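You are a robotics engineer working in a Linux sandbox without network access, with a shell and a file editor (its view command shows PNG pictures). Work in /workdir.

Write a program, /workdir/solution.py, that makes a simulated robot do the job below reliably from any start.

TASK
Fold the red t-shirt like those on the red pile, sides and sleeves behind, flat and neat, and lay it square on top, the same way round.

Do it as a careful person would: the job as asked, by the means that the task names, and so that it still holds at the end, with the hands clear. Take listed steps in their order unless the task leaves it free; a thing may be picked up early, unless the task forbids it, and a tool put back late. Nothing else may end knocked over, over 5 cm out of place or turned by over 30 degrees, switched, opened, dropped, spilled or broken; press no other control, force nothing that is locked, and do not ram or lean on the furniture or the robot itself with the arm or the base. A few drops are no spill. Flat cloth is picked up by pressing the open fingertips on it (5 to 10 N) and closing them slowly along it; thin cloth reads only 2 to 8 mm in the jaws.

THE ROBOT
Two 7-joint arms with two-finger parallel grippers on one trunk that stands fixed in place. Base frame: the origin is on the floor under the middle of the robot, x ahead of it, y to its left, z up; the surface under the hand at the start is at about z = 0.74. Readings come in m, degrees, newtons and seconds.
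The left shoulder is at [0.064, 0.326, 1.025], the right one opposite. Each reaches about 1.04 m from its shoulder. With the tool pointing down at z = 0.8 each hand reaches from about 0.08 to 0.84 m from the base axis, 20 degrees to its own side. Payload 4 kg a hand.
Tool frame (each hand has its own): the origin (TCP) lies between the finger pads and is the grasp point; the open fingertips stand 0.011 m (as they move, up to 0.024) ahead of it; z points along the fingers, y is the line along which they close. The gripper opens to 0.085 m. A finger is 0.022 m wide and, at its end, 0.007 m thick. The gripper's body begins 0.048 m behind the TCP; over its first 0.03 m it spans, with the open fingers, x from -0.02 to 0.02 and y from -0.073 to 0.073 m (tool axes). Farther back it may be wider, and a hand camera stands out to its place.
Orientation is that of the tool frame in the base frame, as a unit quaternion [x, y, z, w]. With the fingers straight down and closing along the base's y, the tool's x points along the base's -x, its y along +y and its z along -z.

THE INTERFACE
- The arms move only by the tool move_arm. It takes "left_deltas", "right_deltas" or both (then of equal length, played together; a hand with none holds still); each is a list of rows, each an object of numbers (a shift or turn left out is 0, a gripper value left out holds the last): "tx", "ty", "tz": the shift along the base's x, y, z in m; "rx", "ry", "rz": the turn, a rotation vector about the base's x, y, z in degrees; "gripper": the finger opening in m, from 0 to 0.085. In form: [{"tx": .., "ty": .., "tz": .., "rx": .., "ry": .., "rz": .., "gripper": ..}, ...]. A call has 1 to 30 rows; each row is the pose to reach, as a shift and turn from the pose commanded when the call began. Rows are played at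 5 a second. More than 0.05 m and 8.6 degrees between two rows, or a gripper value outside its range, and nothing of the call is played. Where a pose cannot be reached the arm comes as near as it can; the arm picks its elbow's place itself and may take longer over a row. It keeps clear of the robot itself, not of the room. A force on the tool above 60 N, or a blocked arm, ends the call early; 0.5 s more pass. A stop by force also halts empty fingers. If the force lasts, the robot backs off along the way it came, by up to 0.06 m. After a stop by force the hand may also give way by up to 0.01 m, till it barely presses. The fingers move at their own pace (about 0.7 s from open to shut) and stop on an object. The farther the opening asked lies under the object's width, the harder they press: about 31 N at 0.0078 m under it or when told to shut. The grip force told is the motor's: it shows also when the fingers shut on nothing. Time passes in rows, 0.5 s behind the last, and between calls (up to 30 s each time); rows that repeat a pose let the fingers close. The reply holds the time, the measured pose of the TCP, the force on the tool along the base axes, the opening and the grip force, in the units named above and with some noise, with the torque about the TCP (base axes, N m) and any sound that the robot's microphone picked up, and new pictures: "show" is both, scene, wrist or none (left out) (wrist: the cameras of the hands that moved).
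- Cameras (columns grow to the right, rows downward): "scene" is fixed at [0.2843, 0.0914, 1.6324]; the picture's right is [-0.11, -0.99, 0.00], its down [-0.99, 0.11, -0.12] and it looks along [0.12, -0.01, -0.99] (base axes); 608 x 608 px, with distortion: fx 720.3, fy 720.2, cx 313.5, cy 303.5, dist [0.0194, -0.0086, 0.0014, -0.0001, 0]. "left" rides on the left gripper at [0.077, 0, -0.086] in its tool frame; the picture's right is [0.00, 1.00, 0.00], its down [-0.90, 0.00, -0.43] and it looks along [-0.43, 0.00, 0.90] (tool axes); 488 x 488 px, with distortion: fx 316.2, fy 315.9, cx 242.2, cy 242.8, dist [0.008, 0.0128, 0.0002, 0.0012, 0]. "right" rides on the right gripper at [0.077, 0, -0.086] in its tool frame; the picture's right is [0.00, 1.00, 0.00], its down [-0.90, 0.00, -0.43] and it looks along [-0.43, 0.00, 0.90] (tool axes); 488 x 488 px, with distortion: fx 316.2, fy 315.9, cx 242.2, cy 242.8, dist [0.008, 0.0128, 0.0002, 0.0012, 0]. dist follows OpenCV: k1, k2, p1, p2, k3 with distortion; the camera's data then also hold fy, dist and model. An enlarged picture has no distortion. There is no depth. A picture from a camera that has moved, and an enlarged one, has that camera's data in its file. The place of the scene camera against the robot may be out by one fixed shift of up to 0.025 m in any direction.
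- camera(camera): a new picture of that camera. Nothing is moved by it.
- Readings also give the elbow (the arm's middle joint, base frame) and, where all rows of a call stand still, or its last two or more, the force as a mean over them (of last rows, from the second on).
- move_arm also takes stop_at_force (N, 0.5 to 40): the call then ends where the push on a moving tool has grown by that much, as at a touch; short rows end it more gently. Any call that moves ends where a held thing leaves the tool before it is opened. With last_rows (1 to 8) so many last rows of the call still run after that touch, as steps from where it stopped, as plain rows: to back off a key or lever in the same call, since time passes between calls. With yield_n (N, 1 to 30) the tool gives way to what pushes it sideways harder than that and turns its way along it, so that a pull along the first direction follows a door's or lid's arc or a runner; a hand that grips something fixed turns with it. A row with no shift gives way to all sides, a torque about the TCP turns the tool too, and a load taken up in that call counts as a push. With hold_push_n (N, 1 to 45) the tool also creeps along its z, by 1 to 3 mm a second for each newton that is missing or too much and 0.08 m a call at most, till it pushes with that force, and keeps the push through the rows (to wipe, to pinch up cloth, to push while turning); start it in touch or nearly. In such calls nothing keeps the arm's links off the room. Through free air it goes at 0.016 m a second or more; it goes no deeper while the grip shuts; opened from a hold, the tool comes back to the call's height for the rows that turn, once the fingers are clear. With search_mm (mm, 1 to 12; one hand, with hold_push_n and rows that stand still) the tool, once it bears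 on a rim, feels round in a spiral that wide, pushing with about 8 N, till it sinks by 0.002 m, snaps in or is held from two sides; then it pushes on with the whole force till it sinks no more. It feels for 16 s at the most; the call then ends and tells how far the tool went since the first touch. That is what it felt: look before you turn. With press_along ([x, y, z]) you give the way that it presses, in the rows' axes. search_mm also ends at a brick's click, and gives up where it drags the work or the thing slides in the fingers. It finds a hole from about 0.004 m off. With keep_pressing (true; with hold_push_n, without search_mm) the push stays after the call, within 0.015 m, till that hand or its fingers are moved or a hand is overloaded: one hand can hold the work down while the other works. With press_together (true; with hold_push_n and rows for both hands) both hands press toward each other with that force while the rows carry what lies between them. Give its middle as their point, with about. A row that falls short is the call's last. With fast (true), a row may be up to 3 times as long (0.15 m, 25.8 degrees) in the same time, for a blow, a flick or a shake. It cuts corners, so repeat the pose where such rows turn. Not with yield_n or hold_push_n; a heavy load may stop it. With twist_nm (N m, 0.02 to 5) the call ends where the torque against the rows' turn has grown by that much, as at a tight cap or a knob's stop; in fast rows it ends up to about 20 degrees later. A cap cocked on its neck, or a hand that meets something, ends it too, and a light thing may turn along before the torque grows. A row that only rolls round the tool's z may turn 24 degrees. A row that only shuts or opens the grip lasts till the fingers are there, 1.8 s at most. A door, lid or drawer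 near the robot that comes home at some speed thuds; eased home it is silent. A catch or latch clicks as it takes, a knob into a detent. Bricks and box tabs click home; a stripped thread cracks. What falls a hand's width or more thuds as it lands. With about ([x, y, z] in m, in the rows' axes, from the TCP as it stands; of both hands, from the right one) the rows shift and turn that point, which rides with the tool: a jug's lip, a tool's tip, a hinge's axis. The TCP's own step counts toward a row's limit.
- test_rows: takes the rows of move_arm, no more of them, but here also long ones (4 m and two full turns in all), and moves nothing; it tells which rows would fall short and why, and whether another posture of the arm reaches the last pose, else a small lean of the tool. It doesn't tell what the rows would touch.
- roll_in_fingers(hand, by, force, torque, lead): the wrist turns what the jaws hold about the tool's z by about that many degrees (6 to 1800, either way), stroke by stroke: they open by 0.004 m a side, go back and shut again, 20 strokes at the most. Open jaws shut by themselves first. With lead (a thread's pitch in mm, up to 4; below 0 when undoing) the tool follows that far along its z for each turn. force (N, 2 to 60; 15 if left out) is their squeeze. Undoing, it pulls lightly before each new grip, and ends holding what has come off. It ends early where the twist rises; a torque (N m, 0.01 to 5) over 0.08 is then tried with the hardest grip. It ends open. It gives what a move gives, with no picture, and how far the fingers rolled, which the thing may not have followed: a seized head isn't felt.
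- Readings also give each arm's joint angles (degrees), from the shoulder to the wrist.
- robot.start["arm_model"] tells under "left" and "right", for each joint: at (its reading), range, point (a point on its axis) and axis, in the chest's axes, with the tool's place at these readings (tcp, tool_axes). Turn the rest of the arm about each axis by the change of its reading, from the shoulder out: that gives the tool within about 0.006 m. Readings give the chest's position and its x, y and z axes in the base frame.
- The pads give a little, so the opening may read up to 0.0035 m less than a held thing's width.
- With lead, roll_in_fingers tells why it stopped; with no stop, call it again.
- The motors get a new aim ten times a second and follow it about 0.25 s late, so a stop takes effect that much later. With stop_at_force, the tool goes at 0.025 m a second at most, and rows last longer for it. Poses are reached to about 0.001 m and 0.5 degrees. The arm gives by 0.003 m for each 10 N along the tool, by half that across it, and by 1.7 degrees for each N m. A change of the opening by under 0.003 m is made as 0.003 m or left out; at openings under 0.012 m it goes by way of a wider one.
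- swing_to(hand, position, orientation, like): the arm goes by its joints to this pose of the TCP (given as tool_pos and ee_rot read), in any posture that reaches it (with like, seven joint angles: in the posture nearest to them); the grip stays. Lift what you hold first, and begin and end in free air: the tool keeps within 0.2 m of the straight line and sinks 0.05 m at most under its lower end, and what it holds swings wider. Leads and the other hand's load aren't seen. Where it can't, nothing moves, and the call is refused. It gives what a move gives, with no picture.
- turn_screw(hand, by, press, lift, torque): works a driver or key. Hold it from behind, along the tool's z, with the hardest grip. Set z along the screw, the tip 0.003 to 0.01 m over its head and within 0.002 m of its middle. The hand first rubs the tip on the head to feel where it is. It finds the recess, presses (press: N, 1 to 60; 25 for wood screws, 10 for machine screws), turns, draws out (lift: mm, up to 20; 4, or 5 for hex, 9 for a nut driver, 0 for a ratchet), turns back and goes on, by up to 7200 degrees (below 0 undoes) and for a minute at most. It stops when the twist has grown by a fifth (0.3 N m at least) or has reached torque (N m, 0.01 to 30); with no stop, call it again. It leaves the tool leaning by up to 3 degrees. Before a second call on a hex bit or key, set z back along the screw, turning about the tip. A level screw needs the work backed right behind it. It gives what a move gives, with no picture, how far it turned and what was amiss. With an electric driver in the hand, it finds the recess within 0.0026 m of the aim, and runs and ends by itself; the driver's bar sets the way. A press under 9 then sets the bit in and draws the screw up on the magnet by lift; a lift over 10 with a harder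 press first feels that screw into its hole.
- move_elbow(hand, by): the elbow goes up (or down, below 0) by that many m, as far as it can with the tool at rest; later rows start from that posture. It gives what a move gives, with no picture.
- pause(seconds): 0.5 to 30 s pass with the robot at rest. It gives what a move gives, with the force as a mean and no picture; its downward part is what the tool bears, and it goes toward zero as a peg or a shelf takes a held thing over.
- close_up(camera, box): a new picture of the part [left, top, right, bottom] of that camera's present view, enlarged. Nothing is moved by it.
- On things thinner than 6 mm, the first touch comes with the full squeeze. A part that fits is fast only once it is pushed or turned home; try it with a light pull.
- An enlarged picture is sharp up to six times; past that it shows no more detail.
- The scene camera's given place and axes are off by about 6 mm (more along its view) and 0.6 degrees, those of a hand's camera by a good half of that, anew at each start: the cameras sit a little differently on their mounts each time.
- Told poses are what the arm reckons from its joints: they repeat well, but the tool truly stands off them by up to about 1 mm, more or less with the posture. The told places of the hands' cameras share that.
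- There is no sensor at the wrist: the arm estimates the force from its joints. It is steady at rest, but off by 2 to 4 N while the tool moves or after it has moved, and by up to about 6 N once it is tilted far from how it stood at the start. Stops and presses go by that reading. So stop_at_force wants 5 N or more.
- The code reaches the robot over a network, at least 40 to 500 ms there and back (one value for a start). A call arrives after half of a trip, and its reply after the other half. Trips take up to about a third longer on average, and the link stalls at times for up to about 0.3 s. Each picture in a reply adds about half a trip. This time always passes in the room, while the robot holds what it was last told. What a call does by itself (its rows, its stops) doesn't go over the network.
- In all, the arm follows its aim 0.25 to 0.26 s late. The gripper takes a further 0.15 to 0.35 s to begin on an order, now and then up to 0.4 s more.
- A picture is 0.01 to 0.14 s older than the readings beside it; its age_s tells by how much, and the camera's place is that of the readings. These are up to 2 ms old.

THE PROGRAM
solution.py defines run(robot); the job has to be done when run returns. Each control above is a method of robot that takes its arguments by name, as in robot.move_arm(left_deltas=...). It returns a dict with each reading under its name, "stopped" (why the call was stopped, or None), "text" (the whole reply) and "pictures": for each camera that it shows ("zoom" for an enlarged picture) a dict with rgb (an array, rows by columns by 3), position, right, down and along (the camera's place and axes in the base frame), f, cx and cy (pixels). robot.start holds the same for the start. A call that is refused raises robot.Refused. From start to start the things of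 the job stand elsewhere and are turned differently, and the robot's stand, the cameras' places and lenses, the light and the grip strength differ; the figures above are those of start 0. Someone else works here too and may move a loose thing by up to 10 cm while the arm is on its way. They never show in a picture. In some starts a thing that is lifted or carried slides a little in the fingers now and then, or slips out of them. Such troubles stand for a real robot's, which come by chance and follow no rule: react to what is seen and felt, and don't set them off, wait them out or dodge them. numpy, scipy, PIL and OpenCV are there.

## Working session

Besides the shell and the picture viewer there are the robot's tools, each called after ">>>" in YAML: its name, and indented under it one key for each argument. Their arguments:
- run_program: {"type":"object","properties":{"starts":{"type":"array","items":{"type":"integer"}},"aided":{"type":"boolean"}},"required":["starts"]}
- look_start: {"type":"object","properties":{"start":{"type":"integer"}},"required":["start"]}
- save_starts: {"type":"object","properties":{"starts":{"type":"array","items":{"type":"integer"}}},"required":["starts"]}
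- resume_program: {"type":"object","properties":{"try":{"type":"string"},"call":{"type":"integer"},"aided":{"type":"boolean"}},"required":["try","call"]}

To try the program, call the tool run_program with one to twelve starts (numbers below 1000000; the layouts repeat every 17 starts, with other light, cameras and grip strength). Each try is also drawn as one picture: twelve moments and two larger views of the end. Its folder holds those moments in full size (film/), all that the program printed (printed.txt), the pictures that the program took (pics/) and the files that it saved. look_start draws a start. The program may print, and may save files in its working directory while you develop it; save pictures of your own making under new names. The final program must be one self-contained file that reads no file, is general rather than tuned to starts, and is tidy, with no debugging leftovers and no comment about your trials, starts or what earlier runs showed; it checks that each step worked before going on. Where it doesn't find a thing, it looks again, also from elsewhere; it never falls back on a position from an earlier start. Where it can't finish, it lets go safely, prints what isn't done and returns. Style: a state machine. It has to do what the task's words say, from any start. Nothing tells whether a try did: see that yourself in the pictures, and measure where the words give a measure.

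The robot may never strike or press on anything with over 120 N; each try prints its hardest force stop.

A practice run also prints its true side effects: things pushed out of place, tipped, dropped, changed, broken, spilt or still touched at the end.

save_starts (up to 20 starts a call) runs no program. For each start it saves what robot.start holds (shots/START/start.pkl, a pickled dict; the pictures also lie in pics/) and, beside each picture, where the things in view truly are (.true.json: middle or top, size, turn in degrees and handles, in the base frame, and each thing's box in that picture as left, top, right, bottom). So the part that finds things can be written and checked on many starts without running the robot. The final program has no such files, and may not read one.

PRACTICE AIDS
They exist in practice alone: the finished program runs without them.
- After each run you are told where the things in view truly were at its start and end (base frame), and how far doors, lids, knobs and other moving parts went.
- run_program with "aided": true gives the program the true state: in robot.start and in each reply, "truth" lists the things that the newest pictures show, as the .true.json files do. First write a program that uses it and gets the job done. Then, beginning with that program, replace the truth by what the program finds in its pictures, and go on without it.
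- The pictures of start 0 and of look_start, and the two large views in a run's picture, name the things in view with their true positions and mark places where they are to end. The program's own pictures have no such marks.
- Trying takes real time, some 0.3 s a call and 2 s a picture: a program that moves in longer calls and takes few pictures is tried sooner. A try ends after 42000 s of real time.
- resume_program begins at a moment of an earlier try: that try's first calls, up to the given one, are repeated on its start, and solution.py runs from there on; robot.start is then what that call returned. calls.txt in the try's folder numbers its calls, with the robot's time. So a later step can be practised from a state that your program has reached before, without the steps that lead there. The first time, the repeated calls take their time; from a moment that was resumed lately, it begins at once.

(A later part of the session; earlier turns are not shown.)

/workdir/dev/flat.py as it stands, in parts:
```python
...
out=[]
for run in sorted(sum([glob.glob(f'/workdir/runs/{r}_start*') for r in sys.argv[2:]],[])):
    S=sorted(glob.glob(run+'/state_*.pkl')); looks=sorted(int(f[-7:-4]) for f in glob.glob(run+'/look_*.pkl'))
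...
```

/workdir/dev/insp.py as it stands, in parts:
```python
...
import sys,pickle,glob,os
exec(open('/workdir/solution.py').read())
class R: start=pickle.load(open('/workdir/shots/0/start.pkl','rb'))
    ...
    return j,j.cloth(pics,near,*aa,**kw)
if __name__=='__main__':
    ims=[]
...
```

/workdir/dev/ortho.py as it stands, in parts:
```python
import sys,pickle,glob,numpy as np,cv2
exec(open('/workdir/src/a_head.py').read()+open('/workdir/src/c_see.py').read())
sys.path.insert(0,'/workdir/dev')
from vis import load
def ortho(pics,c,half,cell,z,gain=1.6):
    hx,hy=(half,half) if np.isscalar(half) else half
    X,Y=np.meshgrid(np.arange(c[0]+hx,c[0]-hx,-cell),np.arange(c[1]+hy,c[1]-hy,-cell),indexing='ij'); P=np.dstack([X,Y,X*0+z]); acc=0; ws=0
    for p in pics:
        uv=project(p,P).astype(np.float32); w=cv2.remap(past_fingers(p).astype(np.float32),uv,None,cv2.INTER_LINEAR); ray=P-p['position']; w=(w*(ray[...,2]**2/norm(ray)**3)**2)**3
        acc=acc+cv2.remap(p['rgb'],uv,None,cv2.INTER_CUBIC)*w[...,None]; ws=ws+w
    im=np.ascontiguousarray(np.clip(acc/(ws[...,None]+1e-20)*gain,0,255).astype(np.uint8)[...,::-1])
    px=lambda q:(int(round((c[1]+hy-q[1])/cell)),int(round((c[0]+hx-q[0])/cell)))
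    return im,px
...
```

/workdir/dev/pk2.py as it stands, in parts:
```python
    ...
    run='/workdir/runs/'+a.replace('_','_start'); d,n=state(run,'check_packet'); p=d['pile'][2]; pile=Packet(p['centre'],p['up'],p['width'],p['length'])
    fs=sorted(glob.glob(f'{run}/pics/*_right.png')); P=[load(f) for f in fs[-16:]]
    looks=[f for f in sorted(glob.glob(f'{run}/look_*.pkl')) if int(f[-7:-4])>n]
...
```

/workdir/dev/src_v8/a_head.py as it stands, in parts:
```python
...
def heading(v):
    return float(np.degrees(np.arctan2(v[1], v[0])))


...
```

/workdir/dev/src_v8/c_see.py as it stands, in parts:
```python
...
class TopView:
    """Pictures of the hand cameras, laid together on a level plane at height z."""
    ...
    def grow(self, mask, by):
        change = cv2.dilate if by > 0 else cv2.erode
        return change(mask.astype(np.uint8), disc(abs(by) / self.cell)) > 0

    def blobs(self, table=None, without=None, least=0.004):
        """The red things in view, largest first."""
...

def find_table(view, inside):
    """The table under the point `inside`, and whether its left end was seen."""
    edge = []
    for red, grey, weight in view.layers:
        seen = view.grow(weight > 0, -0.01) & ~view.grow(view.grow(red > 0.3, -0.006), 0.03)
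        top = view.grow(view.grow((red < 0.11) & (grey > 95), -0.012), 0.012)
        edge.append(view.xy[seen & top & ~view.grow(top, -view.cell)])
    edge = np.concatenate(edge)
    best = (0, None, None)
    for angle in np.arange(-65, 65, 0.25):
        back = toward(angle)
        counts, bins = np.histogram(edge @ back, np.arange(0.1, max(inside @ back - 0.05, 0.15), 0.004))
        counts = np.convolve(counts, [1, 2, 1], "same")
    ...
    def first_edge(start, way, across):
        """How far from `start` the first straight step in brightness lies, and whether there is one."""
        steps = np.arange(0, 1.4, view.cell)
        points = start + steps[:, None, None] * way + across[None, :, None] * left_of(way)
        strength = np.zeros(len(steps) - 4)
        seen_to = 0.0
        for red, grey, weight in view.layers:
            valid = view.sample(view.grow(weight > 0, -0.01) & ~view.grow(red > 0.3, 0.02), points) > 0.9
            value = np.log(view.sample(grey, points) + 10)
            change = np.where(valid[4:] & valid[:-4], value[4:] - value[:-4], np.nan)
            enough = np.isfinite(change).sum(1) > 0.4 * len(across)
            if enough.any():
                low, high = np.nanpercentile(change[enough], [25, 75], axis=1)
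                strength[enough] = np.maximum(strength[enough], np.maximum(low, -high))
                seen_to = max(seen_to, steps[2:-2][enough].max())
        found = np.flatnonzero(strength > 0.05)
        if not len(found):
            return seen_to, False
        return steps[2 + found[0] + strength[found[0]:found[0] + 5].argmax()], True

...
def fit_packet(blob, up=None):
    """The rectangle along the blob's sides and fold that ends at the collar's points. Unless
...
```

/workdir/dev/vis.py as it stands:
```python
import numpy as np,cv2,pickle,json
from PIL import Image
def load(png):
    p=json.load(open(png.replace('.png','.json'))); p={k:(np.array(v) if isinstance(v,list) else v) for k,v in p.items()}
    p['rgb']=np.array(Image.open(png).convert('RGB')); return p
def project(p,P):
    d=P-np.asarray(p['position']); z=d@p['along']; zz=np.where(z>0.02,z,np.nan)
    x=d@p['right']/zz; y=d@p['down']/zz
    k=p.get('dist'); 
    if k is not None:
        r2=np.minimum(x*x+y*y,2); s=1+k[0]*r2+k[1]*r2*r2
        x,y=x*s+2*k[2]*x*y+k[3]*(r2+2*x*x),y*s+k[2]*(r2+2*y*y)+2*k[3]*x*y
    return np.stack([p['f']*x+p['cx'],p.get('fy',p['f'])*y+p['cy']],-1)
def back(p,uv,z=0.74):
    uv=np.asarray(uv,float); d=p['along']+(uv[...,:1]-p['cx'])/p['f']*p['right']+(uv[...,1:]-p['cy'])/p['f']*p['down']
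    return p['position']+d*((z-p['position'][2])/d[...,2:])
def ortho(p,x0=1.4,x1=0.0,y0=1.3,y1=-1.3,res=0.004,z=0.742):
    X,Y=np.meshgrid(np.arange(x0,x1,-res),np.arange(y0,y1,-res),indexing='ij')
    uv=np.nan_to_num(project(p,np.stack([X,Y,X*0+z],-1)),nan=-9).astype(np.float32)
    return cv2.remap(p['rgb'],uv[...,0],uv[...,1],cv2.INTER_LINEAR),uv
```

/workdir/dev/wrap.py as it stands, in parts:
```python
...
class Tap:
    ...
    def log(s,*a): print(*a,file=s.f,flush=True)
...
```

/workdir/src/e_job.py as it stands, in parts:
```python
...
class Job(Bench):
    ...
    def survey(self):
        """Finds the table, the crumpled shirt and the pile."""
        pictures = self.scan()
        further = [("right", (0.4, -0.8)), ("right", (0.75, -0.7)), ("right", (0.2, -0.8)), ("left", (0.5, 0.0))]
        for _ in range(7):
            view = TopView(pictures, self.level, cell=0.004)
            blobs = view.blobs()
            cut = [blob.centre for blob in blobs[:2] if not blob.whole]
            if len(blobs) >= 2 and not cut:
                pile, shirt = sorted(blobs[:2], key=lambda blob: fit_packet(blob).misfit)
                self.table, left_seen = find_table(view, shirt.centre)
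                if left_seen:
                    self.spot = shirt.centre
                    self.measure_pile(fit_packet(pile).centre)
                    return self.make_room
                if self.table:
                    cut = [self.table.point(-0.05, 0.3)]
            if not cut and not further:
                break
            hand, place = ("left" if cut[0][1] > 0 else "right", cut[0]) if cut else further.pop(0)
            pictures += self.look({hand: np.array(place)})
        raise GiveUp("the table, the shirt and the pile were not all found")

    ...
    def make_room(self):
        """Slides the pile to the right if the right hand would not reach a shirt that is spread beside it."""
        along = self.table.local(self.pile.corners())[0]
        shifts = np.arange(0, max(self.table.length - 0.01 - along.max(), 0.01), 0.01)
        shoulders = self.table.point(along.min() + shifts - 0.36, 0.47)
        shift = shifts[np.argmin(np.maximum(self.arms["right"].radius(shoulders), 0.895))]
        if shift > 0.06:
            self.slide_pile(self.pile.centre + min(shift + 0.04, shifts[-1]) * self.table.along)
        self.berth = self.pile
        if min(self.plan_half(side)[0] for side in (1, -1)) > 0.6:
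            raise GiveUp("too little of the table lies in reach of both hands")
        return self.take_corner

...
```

```bash
cd /workdir; python3 - <<'E'
import glob,re,collections
D=collections.defaultdict(list)
for f in sorted(glob.glob('runs/0*/log.txt')):
    k=int(f.split('start')[1].split('/')[0].split('_')[0])
    for l in open(f):
        if l.startswith('table'):
            w=l.replace('[',' ').replace(']',' ').split(); D[k%17].append(f"{f[5:8]}/{k}:({float(w[1]):.2f},{float(w[2]):.2f},{w[3]},{w[-1] if 'len' in l else ''})")
for k in sorted(D): print(k,*D[k][-6:])
E
```

```text
0 008/0:(0.21,0.69,-0.2,) 010/0:(0.21,0.69,-0.2,) 013/0:(0.21,0.69,-0.2,) 014/0:(0.21,0.69,-0.2,) 018/34:(0.20,0.69,0.0,1.49) 021/51:(0.21,0.70,0.0,1.49)
1 015/1:(0.36,0.75,-0.2,1.5) 016/1:(0.36,0.75,-0.2,1.5) 018/35:(0.36,0.75,-0.2,1.49) 019/1:(0.36,0.75,-0.2,1.5) 020/1:(0.36,0.75,-0.2,1.5) 021/52:(0.37,0.77,-3.0,1.5)
2 013/2:(0.25,0.25,0.2,) 014/2:(0.25,0.25,0.2,) 015/2:(0.25,0.25,0.2,1.46) 016/2:(0.26,0.25,0.0,1.46) 019/2:(0.25,0.25,0.2,1.46) 021/53:(0.25,0.26,0.0,1.48)
3 013/3:(0.21,0.65,-0.5,) 014/3:(0.21,0.60,-0.5,) 016/3:(0.21,0.60,-0.5,1.47) 018/37:(0.20,0.64,0.2,1.52) 019/3:(0.21,0.65,-0.5,1.52) 021/54:(0.21,0.60,0.2,1.47)
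4 014/4:(0.20,0.30,0.5,) 015/4:(0.20,0.30,0.5,1.47) 016/4:(0.20,0.30,0.5,1.47) 018/38:(0.21,0.30,0.0,1.47) 019/4:(0.20,0.30,0.5,1.47) 021/55:(0.21,0.30,0.0,1.48)
5 014/22:(0.21,0.69,0.2,) 014/5:(0.21,0.70,-0.2,) 016/5:(0.21,0.70,-0.2,1.5) 018/39:(0.22,0.70,-0.8,1.49) 019/5:(0.22,0.70,-0.5,1.49) 021/56:(0.21,0.70,0.0,1.5)
6 013/6:(0.31,0.66,0.0,) 015/6:(0.31,0.72,0.0,1.6) 018/40:(0.30,0.60,0.0,1.48) 019/6:(0.31,0.72,0.0,1.6) 020/6:(0.31,0.66,0.0,1.55) 021/57:(0.31,0.60,-0.2,1.48)
7 010/7:(0.25,1.05,0.2,) 015/7:(0.25,1.05,0.2,1.49) 016/7:(0.25,1.05,0.0,1.49) 018/41:(0.25,1.04,0.0,1.5) 019/7:(0.25,1.05,0.2,1.49) 021/58:(0.25,1.05,0.0,1.5)
8 009/8:(0.25,0.55,0.0,) 013/8:(0.25,0.55,0.0,) 014/8:(0.25,0.55,0.0,) 016/8:(0.25,0.55,0.0,1.44) 018/42:(0.25,0.55,0.0,1.42) 021/59:(0.25,0.55,0.0,1.43)
9 007/9:(0.26,0.56,-0.2,) 008/9:(0.26,0.56,-0.2,) 013/9:(0.26,0.56,-0.2,) 014/9:(0.26,0.56,-0.2,) 016/9:(0.26,0.56,-0.2,1.43) 021/60:(0.26,0.55,-0.2,1.43)
10 009/10:(0.36,0.45,0.2,) 010/10:(0.36,0.45,0.2,) 015/10:(0.36,0.45,0.2,1.35) 016/10:(0.36,0.45,0.2,1.35) 019/10:(0.36,0.45,0.2,1.35) 021/61:(0.35,0.45,0.5,1.34)
11 014/11:(0.21,0.70,0.0,) 015/11:(0.21,0.70,0.0,1.5) 016/11:(0.21,0.70,0.0,1.5) 019/11:(0.21,0.70,0.0,1.5) 020/11:(0.21,0.70,0.0,1.5) 021/62:(0.20,0.70,0.0,1.5)
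12 010/12:(0.21,0.49,0.2,) 013/12:(0.21,0.49,0.2,) 014/12:(0.21,0.49,0.2,) 015/12:(0.21,0.49,0.0,1.36) 016/12:(0.21,0.49,0.2,1.37) 018/46:(0.21,0.49,-0.2,1.36)
13 010/13:(0.22,0.41,-0.5,) 013/13:(0.22,0.41,-0.5,) 014/13:(0.22,0.41,-0.5,) 015/13:(0.22,0.41,-0.5,1.28) 018/47:(0.21,0.40,0.0,1.27) 019/13:(0.22,0.41,-0.5,1.27)
14 007/14:(0.30,0.50,0.0,) 008/14:(0.30,0.49,0.0,) 014/14:(0.30,0.50,0.0,) 015/14:(0.30,0.50,0.0,1.38) 018/48:(0.31,0.50,-0.2,1.38) 019/14:(0.30,0.50,0.0,1.39)
15 009/15:(0.78,0.14,-45.0,) 015/15:(0.78,0.14,-44.5,1.41)
16 010/16:(0.36,0.65,-0.2,) 015/16:(0.35,0.64,0.0,1.49) 016/16:(0.36,0.65,-0.2,1.5) 018/50:(0.35,0.65,0.2,1.49) 019/16:(0.36,0.65,-0.2,1.5) 020/16:(0.36,0.65,-0.2,1.5)
```

```bash
cd /workdir; cat > dev/tb.py <<'E'
"""tb.py out run_k ...: survey pictures on the table plane"""
import sys; sys.path.insert(0,'/workdir/dev')
from ortho import *
import json,glob
exec(open('/workdir/solution.py').read())
def survey_pics(a):
    run='/workdir/runs/'+a.replace('_','_start'); P=[]
    for f in sorted(glob.glob(run+'/pics/*_left.png')+glob.glob(run+'/pics/*_right.png')):
        p=load(f)
        if abs(p['position'][2]-1.41)<0.05 and abs(abs(p['position'][1])-0.36)<0.01 and len(P)<4: P.append(p)
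    return P
if __name__=='__main__':
    ims=[]
    for a in sys.argv[2:]:
        P=survey_pics(a); row=[]
        for p in [q for q in P if q['position'][1]>0]:
            im,px=ortho([p],np.array([0.7,0.55]),0.45,0.0022,0.74,1.0)
            for y in (0.5,0.6,0.7,0.8): cv2.putText(im,str(y),px(np.array([0.27,y+0.02])),0,.4,(0,255,255),1); cv2.drawMarker(im,px(np.array([0.3,y])),(0,255,0),0,8)
            cv2.putText(im,a,(4,14),0,.5,(0,255,255),1); row.append(im)
        ims.append(np.vstack(row))
    cv2.imwrite(sys.argv[1],np.hstack(ims))
E
python3 dev/tb.py o.png 019_6 021_57 019_3 021_52
```

```text
(no output)
```

View /workdir/o.png

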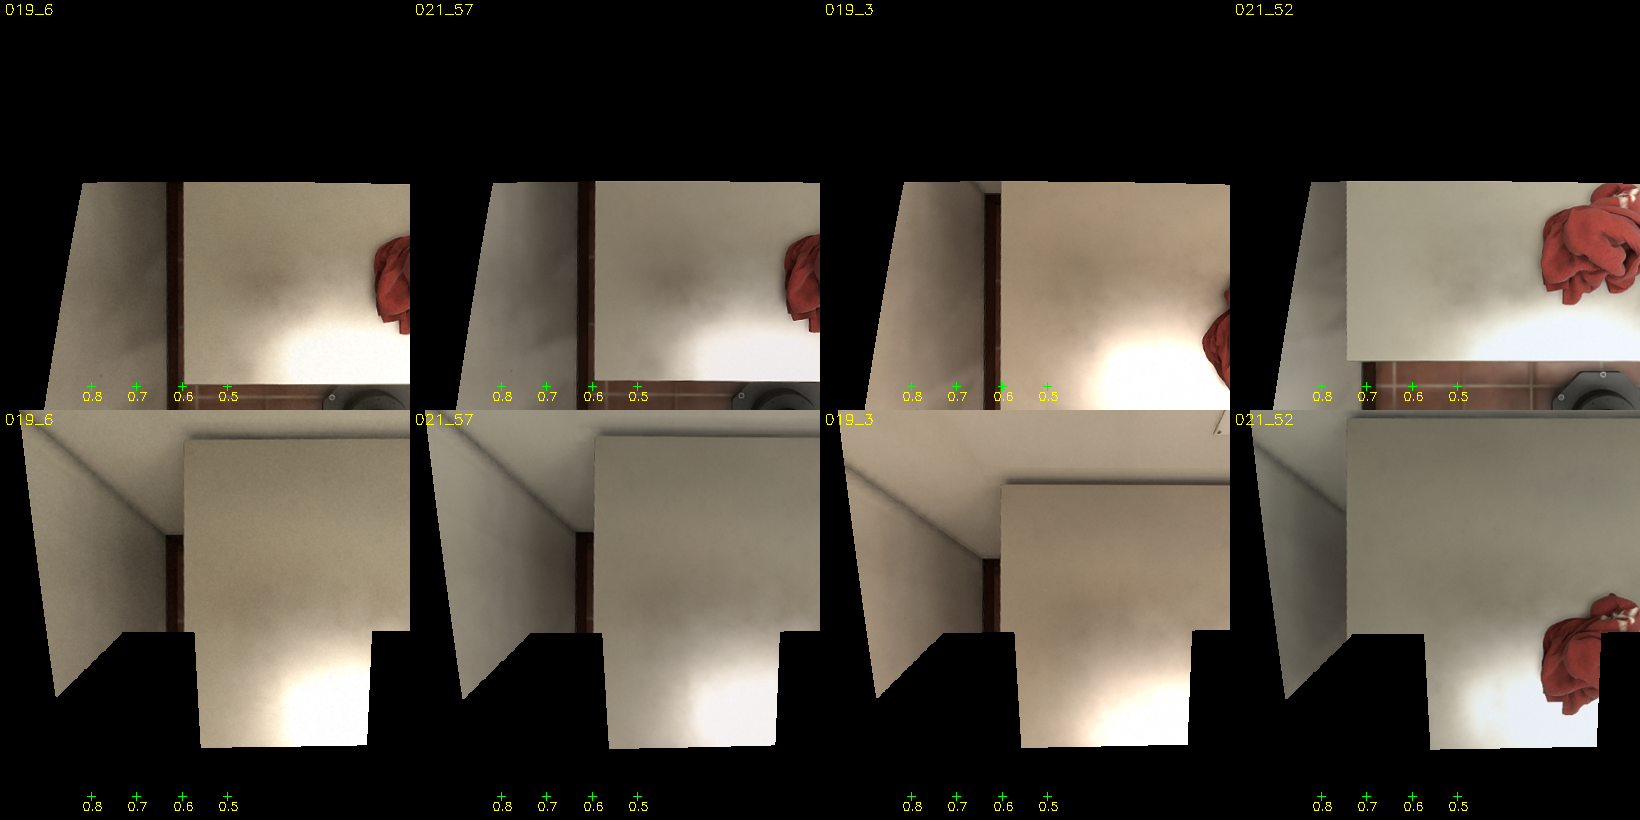

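```bash
cd /workdir; python3 - <<'E'
p='src/c_see.py'; s=open(p).read()
s=s.replace('''def find_table(view, inside):
    """The table under the point `inside`, and whether its left end was seen."""
    edge = []
''','''def find_table(view, shirt, pile):
    """The table under the shirt and the pile, and whether its left end was seen."""
    inside, near_cloth = shirt.centre, view.grow(shirt.mask | pile.mask, 0.05)
    edge = []
''')
s=s.replace("~view.grow(view.grow(red > 0.3, -0.006), 0.03)","~view.grow(near_cloth & (red > 0.3), 0.03)")
s=s.replace("& ~view.grow(red > 0.3, 0.02), points) > 0.9","& ~view.grow(near_cloth & (red > 0.3), 0.02), points) > 0.9")
open(p,'w').write(s)
p='src/e_job.py'; s=open(p).read()
s=s.replace("find_table(view, shirt.centre)","find_table(view, shirt, pile)")
s=s.replace("self.table.length - 0.01 - along.max()","self.table.length + 0.02 - along.max()")
open(p,'w').write(s)
E
sh dev/build.sh; cat > dev/tb2.py <<'E'
import sys; sys.path.insert(0,'/workdir/dev'); A=sys.argv[1:]; sys.argv=sys.argv[:1]
exec(open('/workdir/dev/tb.py').read().split("if __name__")[0])
for r in A:
  for run in sorted(glob.glob(f'/workdir/runs/{r}_start*')):
    k=int(run.split('start')[1].split('_')[0]); P=[]
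    log=open(run+'/log.txt').read().split('\ntable')[0]; n=sum(l.count(' w') for l in log.split('\n') if ' move' in l)-2
    fs=[f for f in sorted(glob.glob(run+'/pics/*_left.png')+glob.glob(run+'/pics/*_right.png')) if not f.split('/')[-1].startswith('000')]
    P=[load(f) for f in fs[:max(n,4)]]
    if len(P)<4: continue
    v=TopView(P,0.74,cell=0.004); B=v.blobs()
    if len(B)<2: print(r,k,'few'); continue
    pile,shirt=sorted(B[:2],key=lambda b:fit_packet(b).misfit); t,ok=find_table(v,shirt,pile)
    print(k%17,r,k,len(P),t and (t.corner.round(3).tolist(),round(heading(t.back),1),round(float(t.depth),3),round(float(t.length),2)),ok,flush=True)
E
(OMP_NUM_THREADS=1 python3 dev/tb2.py 021 020 015 > /tmp/a1 & OMP_NUM_THREADS=1 python3 dev/tb2.py 018 019 > /tmp/a2; wait); cat /tmp/a1 /tmp/a2 | sort -n
```

```text
0 018 34 4 ([0.202, 0.695], 0.0, 0.772, 1.49) True
0 021 51 4 ([0.206, 0.698], 0.0, 0.772, 1.49) True
1 015 1 4 ([0.361, 0.752], -0.2, 0.784, 1.5) True
1 018 35 4 ([0.365, 0.749], -0.2, 0.78, 1.49) True
1 019 1 4 ([0.361, 0.752], -0.2, 0.776, 1.5) True
1 020 1 4 ([0.361, 0.748], -0.2, 0.776, 1.5) True
1 021 52 4 ([0.371, 0.765], -3.0, 0.804, 1.5) True
2 015 2 5 ([0.253, 0.248], 0.2, 0.776, 1.46) True
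2 019 2 5 ([0.253, 0.248], 0.2, 0.776, 1.46) True
2 021 53 5 ([0.25, 0.255], 0.0, 0.788, 1.48) True
3 018 37 4 ([0.203, 0.599], 0.2, 0.776, 1.48) True
3 019 3 4 ([0.211, 0.611], -0.5, 0.776, 1.48) True
3 021 54 4 ([0.207, 0.598], 0.2, 0.776, 1.47) True
4 015 4 5 ([0.199, 0.296], 0.5, 0.776, 1.47) True
4 018 38 5 ([0.21, 0.303], 0.0, 0.768, 1.47) True
4 019 4 5 ([0.199, 0.296], 0.5, 0.776, 1.47) True
4 021 55 5 ([0.214, 0.297], 0.0, 0.78, 1.48) True
5 018 39 4 ([0.219, 0.701], -0.8, 0.772, 1.49) True
5 019 5 4 ([0.216, 0.699], -0.5, 0.776, 1.49) True
5 021 56 4 ([0.21, 0.703], 0.0, 0.78, 1.5) True
6 015 6 4 ([0.306, 0.601], 0.0, 0.776, 1.49) True
6 018 40 4 ([0.302, 0.599], 0.0, 0.776, 1.48) True
6 019 6 4 ([0.306, 0.601], 0.0, 0.776, 1.49) True
6 020 6 4 ([0.306, 0.601], 0.0, 0.776, 1.49) True
6 021 57 4 ([0.313, 0.599], -0.2, 0.776, 1.48) True
7 015 7 5 ([0.249, 1.05], 0.2, 0.784, 1.5) True
7 018 41 5 ([0.254, 1.054], 0.0, 0.78, 1.51) True
7 019 7 5 ([0.249, 1.046], 0.2, 0.784, 1.49) True
7 021 58 5 ([0.254, 1.049], 0.0, 0.772, 1.5) True
8 018 42 4 ([0.254, 0.55], 0.0, 0.772, 1.42) True
8 021 59 4 ([0.254, 0.553], 0.0, 0.772, 1.43) True
9 021 60 4 ([0.26, 0.548], -0.2, 0.772, 1.43) True
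10 015 10 4 ([0.356, 0.447], 0.2, 0.776, 1.35) True
10 019 10 4 ([0.356, 0.447], 0.2, 0.776, 1.35) True
10 021 61 4 ([0.35, 0.448], 0.5, 0.776, 1.34) True
11 015 11 4 ([0.21, 0.697], 0.0, 0.78, 1.5) True
11 019 11 4 ([0.21, 0.697], 0.0, 0.78, 1.5) True
11 020 11 4 ([0.21, 0.696], 0.0, 0.776, 1.5) True
11 021 62 4 ([0.202, 0.698], 0.0, 0.784, 1.5) True
12 015 12 4 ([0.206, 0.493], 0.0, 0.776, 1.36) True
12 018 46 4 ([0.208, 0.49], -0.2, 0.772, 1.36) True
13 015 13 4 ([0.222, 0.408], -0.5, 0.76, 1.28) True
13 018 47 4 ([0.21, 0.403], 0.0, 0.768, 1.27) True
13 019 13 4 ([0.222, 0.405], -0.5, 0.76, 1.27) True
14 015 14 4 ([0.302, 0.497], 0.0, 0.792, 1.38) True
14 018 48 4 ([0.308, 0.5], -0.2, 0.768, 1.38) True
14 019 14 4 ([0.302, 0.501], 0.0, 0.788, 1.39) True
15 015 15 5 ([0.781, 0.142], -44.5, 0.768, 1.41) True
16 015 16 4 ([0.35, 0.643], 0.0, 0.772, 1.49) True
16 018 50 4 ([0.351, 0.648], 0.2, 0.772, 1.49) True
16 019 16 4 ([0.357, 0.648], -0.2, 0.764, 1.5) True
16 020 16 4 ([0.357, 0.648], -0.2, 0.764, 1.5) True
```

```bash
cd /workdir; ls; ls src dev; wc -l src/*; cat dev/build.sh; cat dev/cfg_main.py
```

```text
dev
o.png
o2.png
o3.png
pics
runs
shots
solution.py
src
start0
dev:
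build.sh
cfg.py
cfg_dry.py
cfg_dry2.py
cfg_main.py
col.py
e1.py
e2.py
e3.py
fake.py
feat.py
fit.py
flat.py
g.png
g2.png
grid.py
grips.py
half.npy
hf.py
hf2.py
hm.py
hm2.py
insp.py
layouts.py
lg.sh
lib.py
m0.png
m1.png
matplotlib_free.py
mont.py
ortho.py
ov.py
piles.pkl
pk.py
pk2.py
pk3.py
pk4.py
plans.py
seq.py
skel.py
solution_010.py
solution_014.py
solution_016.py
solution_018.py
solution_021.py
solution_keep.py
src_v4
src_v5
src_v6
src_v7
src_v8
sv.py
t2.py
t_h2.py
t_heap.py
t_pile.py
t_table.py
tb.py
tb2.py
tips.py
vis.py
wrap.py
zl.py

src:
a_head.py
b_arms.py
c_see.py
d_cell.py
e_job.py
f_run.py
   62 src/a_head.py
  252 src/b_arms.py
  387 src/c_see.py
  335 src/d_cell.py
  554 src/e_job.py
   11 src/f_run.py
 1601 total
#!/bin/sh
cd /workdir; cat src/[a-e]*.py dev/wrap.py dev/cfg.py > solution.py; python3 -m py_compile solution.py; rm -rf __pycache__
def configure(job,k): pass
```

```bash
cd /workdir; cat src/a_head.py src/b_arms.py
```

```text
"""Unfolds a crumpled t-shirt, folds it like those on the pile and lays it on top."""
from typing import NamedTuple

import cv2
import numpy as np
from scipy import ndimage, optimize
from scipy.spatial.transform import Rotation

HANDS = ("left", "right")
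OPEN = 0.085
CLEAR = 0.135
FINGERS_DOWN = Rotation.from_quat([0, 1, 0, 0])


class Setback(Exception):
    """A step did not work; the state machine looks again and goes on from what it sees."""


class Missed(Setback):
    """A pinch or a look came up empty; nothing was changed, so the step can be tried again."""


class Stuck(Setback):
    """An arm did not get where it was sent."""


class GiveUp(Exception):
    """The job cannot be finished."""


def norm(v):
    return np.linalg.norm(v, axis=-1)


def unit(v):
    v = np.asarray(v, float)
    return v / max(norm(v), 1e-9)


def heading(v):
    return float(np.degrees(np.arctan2(v[1], v[0])))


def toward(degrees):
    return np.array([np.cos(np.radians(degrees)), np.sin(np.radians(degrees))])


def left_of(v):
    return np.array([-v[1], v[0]])


def wrap(degrees, period=360.0):
    return (degrees + period / 2) % period - period / 2


def at(xy, z):
    return np.array([xy[0], xy[1], z], float)


def other(hand):
    return HANDS[hand == "left"]


# ---------------------------------------------------------------- moving

def finger_reach(opening):
    """How far the fingertips stand ahead of the TCP: they swing forward as they close."""
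    return np.sqrt(0.0578 ** 2 - (opening / 2 - 0.0054) ** 2) - 0.0333


def pointing(tilts):
    """The directions of fingers that are tilted by so many degrees toward x and y."""
    angle = np.radians(norm(tilts))
    return np.column_stack([np.radians(tilts) * np.sinc(angle / np.pi)[:, None], -np.cos(angle)])


class Pose:
    """A place for the TCP. `yaw` turns the hand about its fingers (at 180 they close along y,
    with the camera on the far side); `lean` tilts the fingers away from the shoulder and
    `tilt` toward a direction on the table, in degrees."""

    def __init__(self, pos, yaw=None, grip=None, lean=0.0, tilt=(0.0, 0.0)):
        self.pos = np.array(pos, float)
        self.yaw, self.grip, self.lean = yaw, grip, lean
        self.tilt = np.array(tilt, float)

    def but(self, **changes):
        return Pose(**{**vars(self), **changes})

    def raised(self, by):
        return self.but(pos=self.pos + [0, 0, by])

    def blend(self, goal, t):
        def mix(a, b):
            return a + (b - a) * t
        return Pose(mix(self.pos, goal.pos), mix(self.yaw, goal.yaw), goal.grip,
                    mix(self.lean, goal.lean), mix(self.tilt, goal.tilt))


class Arm:
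    """What one arm can reach, and how its hand has to lean to get there."""

    def __init__(self, model, chest):
        points = np.array(model["point"])
        self.shoulder = np.array([*points[0][:2], points[1][2]]) + chest
        self.upper = norm(points[3] - points[1])
        self.fore = norm(points[5] - points[3])
        self.hand = norm(np.array(model["tcp"]) - points[5])

    def radius(self, xy):
        return norm(np.asarray(xy)[..., :2] - self.shoulder[:2])

    def azimuth(self, xy):
        return heading(np.asarray(xy)[:2] - self.shoulder[:2])

    def spare(self, pos):
        """How much farther the stretched arm could reach."""
        return self.upper + self.fore + self.hand - 0.025 - norm(np.asarray(pos) - self.shoulder)

    def strain(self, pos, tilts):
        """How far elbow and wrist would be beyond their easy ranges with each of these tilts."""
        fingers = pointing(tilts)
        wrist = pos - self.shoulder - self.hand * fingers
        out, span = norm(wrist[:, :2]) + 1e-9, norm(wrist)
        cosine = (span ** 2 + self.fore ** 2 - self.upper ** 2) / (2 * span * self.fore)
        slope = np.arctan2(wrist[:, 2], out) - np.arccos(np.clip(cosine, -1, 1))
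        forearm = np.column_stack([wrist[:, :2] * (np.cos(slope) / out)[:, None], np.sin(slope)])
        bend = np.degrees(np.arccos(np.clip((forearm * fingers).sum(1), -1, 1)))
        return np.maximum.reduce([span - (self.upper + self.fore - 0.018), 0.275 - span, (bend - 106) / 300, 0 * span])

    def easy_tilt(self, pose):
        """The pose's tilt, leant in or out as far as the arm needs."""
        extra = np.arange(-60, 135, 0.25)
        tilts = pose.tilt + (pose.lean + extra)[:, None] * toward(self.azimuth(pose.pos))
        return tilts[np.argmin(self.strain(pose.pos, tilts) + 1e-6 * np.abs(extra))]

    def shortfall(self, pose):
        return self.strain(pose.pos, self.easy_tilt(pose)[None])[0]

    def orientation(self, pose):
        tilt = np.radians(self.easy_tilt(pose))
        return (Rotation.from_rotvec([tilt[1], -tilt[0], 0])
                * Rotation.from_euler("z", pose.yaw, degrees=True) * FINGERS_DOWN)

    def fingertips(self, pose):
        """From the TCP to the place where the shut fingers hold cloth."""
        return self.orientation(pose).apply([0, 0, 0.018])

    def skeleton(self, pose):
        """Points along the arm, with its elbow up, and at the hand's camera."""
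        turn = self.orientation(pose)
        wrist, palm, camera = pose.pos + turn.apply([[0, 0, -self.hand], [0, 0, -0.06], [0.06, 0, -0.1]])
        span, way = norm(wrist - self.shoulder), unit(wrist - self.shoulder)
        foot = min((span ** 2 + self.upper ** 2 - self.fore ** 2) / (2 * span), self.upper)
        elbow = self.shoulder + foot * way + np.sqrt(self.upper ** 2 - foot ** 2) * unit([0, 0, 1] - way[2] * way)
        joints = self.shoulder, elbow, wrist, palm
        return np.vstack([np.linspace(a, b, 9) for a, b in zip(joints, joints[1:])] + [camera])

    def overlook(self, xy, z, level):
        """A pose at height z from which the hand's camera sees this place past the fingers."""
        out = toward(self.azimuth(xy))
        for radius in np.arange(max(self.radius(xy), 0.27), 0.24, -0.02):
            pos = at(self.shoulder[:2] + radius * out, z)
            lean = self.easy_tilt(Pose(pos)) @ out
            slant = np.degrees(np.arctan2(self.radius(xy) - radius - 0.04, z + 0.1 - level))
            if self.spare(pos) > 0.03 and lean <= slant + 16:
                break
        return Pose(pos, self.yaw_for(xy), OPEN, lean=max(lean, slant + 14))

    def yaw_for(self, xy, wish=None):
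        """The yaw nearest to `wish` that the wrist allows there; by default the middle of its range."""
        middle = self.azimuth(xy) + 180
        return middle if wish is None else float(np.clip(wish, middle - 160, middle + 160))


class Arms:
    """Both arms, moved together through lists of poses."""

    def __init__(self, robot):
        self.robot = robot
        self.reading = dict(robot.start)
        chest = np.array(robot.start["chest position"])
        self.arm = {h: Arm(robot.start["arm_model"][h], chest) for h in HANDS}
        self.pose = {}
        self.sent = {}

    def __getitem__(self, hand):
        return self.arm[hand]

    def pos(self, hand):
        return np.array(self.reading[hand + "_tool_pos"], float)

    def rot(self, hand):
        return Rotation.from_quat(self.reading[hand + "_ee_rot"])

    def width(self, hand):
        return self.reading[hand + "_width"]

    def force(self, hand):
        return np.array(self.reading[hand + "_contact_force"], float)

    def gap(self, poses):
        """How near the two arms come to each other in these poses."""
        left, right = (self.arm[hand].skeleton(poses[hand]) for hand in HANDS)
        return norm(left[:, None] - right).min()

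    def grasp(self, hand):
        """Where on the table the cloth in this hand is held."""
        return (self.pose[hand].pos + self.arm[hand].fingertips(self.pose[hand]))[:2]

    def call(self, control, **arguments):
        try:
            reply = control(**arguments)
        except self.robot.Refused as refusal:
            raise Stuck(str(refusal)) from refusal
        self.reading.update(reply)
        return reply["stopped"]

    def swing(self, hand, pose):
        """Goes to the pose with the elbow up and the wrist's joints near their middles."""
        turn = self.arm[hand].orientation(pose)
        like = [-self.arm[hand].azimuth(pose.pos), 0, 0, 65, 0, 95, 0]
        self.call(self.robot.swing_to, hand=hand, position=pose.pos.tolist(), orientation=turn.as_quat().tolist(), like=like)
        self.pose[hand] = pose.but(grip=self.width(hand))
        self.sent[hand] = (pose.pos, turn)

    def settle(self):
        """Brings up again the elbows that have drifted round to the side."""
        for hand in HANDS:
            if abs(self.reading[hand + "_joint angles"][2]) > 55:
                self.swing(hand, self.pose[hand])

    def _leg(self, starts, goals, step, turn):
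        """Rows from one pose to the next, for all hands in step."""
        fine = np.linspace(0, 1, 25)
        need = np.zeros(len(fine) - 1)
        for hand, goal in goals.items():
            poses = [starts[hand].blend(goal, t) for t in fine]
            turns = Rotation.concatenate([self.arm[hand].orientation(p) for p in poses])
            angles = np.degrees((turns[1:] * turns[:-1].inv()).magnitude())
            shift = norm(goal.pos - starts[hand].pos) / len(need)
            need = np.maximum(need, np.maximum(angles / turn, shift / step))
        total = np.concatenate([[0], np.cumsum(need + 1e-9)])
        count = max(1, int(np.ceil(total[-1] - 1e-3)))
        times = np.interp(np.linspace(0, total[-1], count + 1)[1:], total, fine)
        return [{h: starts[h].blend(goals[h], t) for h in goals} for t in times]

    def rows(self, ways, step, turn):
        now = {h: self.pose[h] for h in ways}
        rows = []
        for k in range(max(map(len, ways.values()))):
            goals = {}
            for hand, way in ways.items():
                goal = way[min(k, len(way) - 1)]
                goals[hand] = goal.but(yaw=now[hand].yaw if goal.yaw is None else goal.yaw,
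                                       grip=now[hand].grip if goal.grip is None else goal.grip)
            rows += self._leg(now, goals, step[min(k, len(step) - 1)], turn)
            now = goals
        return rows

    def move(self, ways, step=0.048, turn=14, rest=0, **options):
        """Moves the hands through their poses, `step` m a row (one value, or one for each leg).
        Returns the reason if the call was stopped on the way, else None."""
        ways = {h: w if isinstance(w, list) else [w] for h, w in ways.items()}
        rows = self.rows(ways, np.atleast_1d(step), 6.5 if "stop_at_force" in options else turn)
        rows += [rows[-1]] * rest
        show = options.pop("show", "none")
        for first in range(0, len(rows), 30):
            part = rows[first:first + 30]
            stop = self._play(part, show=show if first + 30 >= len(rows) else "none", **options)
            if stop:
                return stop
        return None

    def _play(self, rows, **options):
        deltas, fast = {}, False
        for hand in rows[0]:
            base_pos, base_turn = last_pos, last_turn = self.sent[hand]
            deltas[hand + "_deltas"] = []
            for pose in (row[hand] for row in rows):
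                turn = self.arm[hand].orientation(pose)
                fast |= bool(norm(pose.pos - last_pos) > 0.0495
                             or np.degrees((turn * last_turn.inv()).magnitude()) > 8.4)
                last_pos, last_turn = pose.pos, turn
                values = [*(pose.pos - base_pos), *(turn * base_turn.inv()).as_rotvec(degrees=True),
                          np.clip(pose.grip, 0, OPEN)]
                deltas[hand + "_deltas"].append(
                    dict(zip(("tx", "ty", "tz", "rx", "ry", "rz", "gripper"), map(float, values))))
        if fast:
            options["fast"] = True
        stop = self.call(self.robot.move_arm, **deltas, **options)
        if not stop and any(norm(self.pos(hand) - pose.pos) > 0.035 for hand, pose in rows[-1].items()):
            stop = "a hand fell short"
        for hand, pose in rows[-1].items():
            if stop:
                turn = self.rot(hand).inv()
                pose = min([row[hand] for row in reversed(rows)] + [self.pose[hand]],
                           key=lambda p: norm(p.pos - self.pos(hand))
                           + 0.1 * (self.arm[hand].orientation(p) * turn).magnitude())
                pose = pose.but(pos=self.pos(hand))
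            self.pose[hand] = pose
            loaded = norm(self.force(hand)) > 6 and not stop
            self.sent[hand] = ((pose.pos, self.arm[hand].orientation(pose)) if loaded
                               else (self.pos(hand), self.rot(hand)))
        return stop

    def pictures(self, hands):
        """The hand cameras' pictures of the last call, each with its gripper's opening."""
        shown = self.reading["pictures"]
        return [dict(shown[hand], opening=self.width(hand)) for hand in hands]

    def holds(self, hand):
        return 0.0008 < self.width(hand) < 0.03 and self.pose[hand].grip == 0
```

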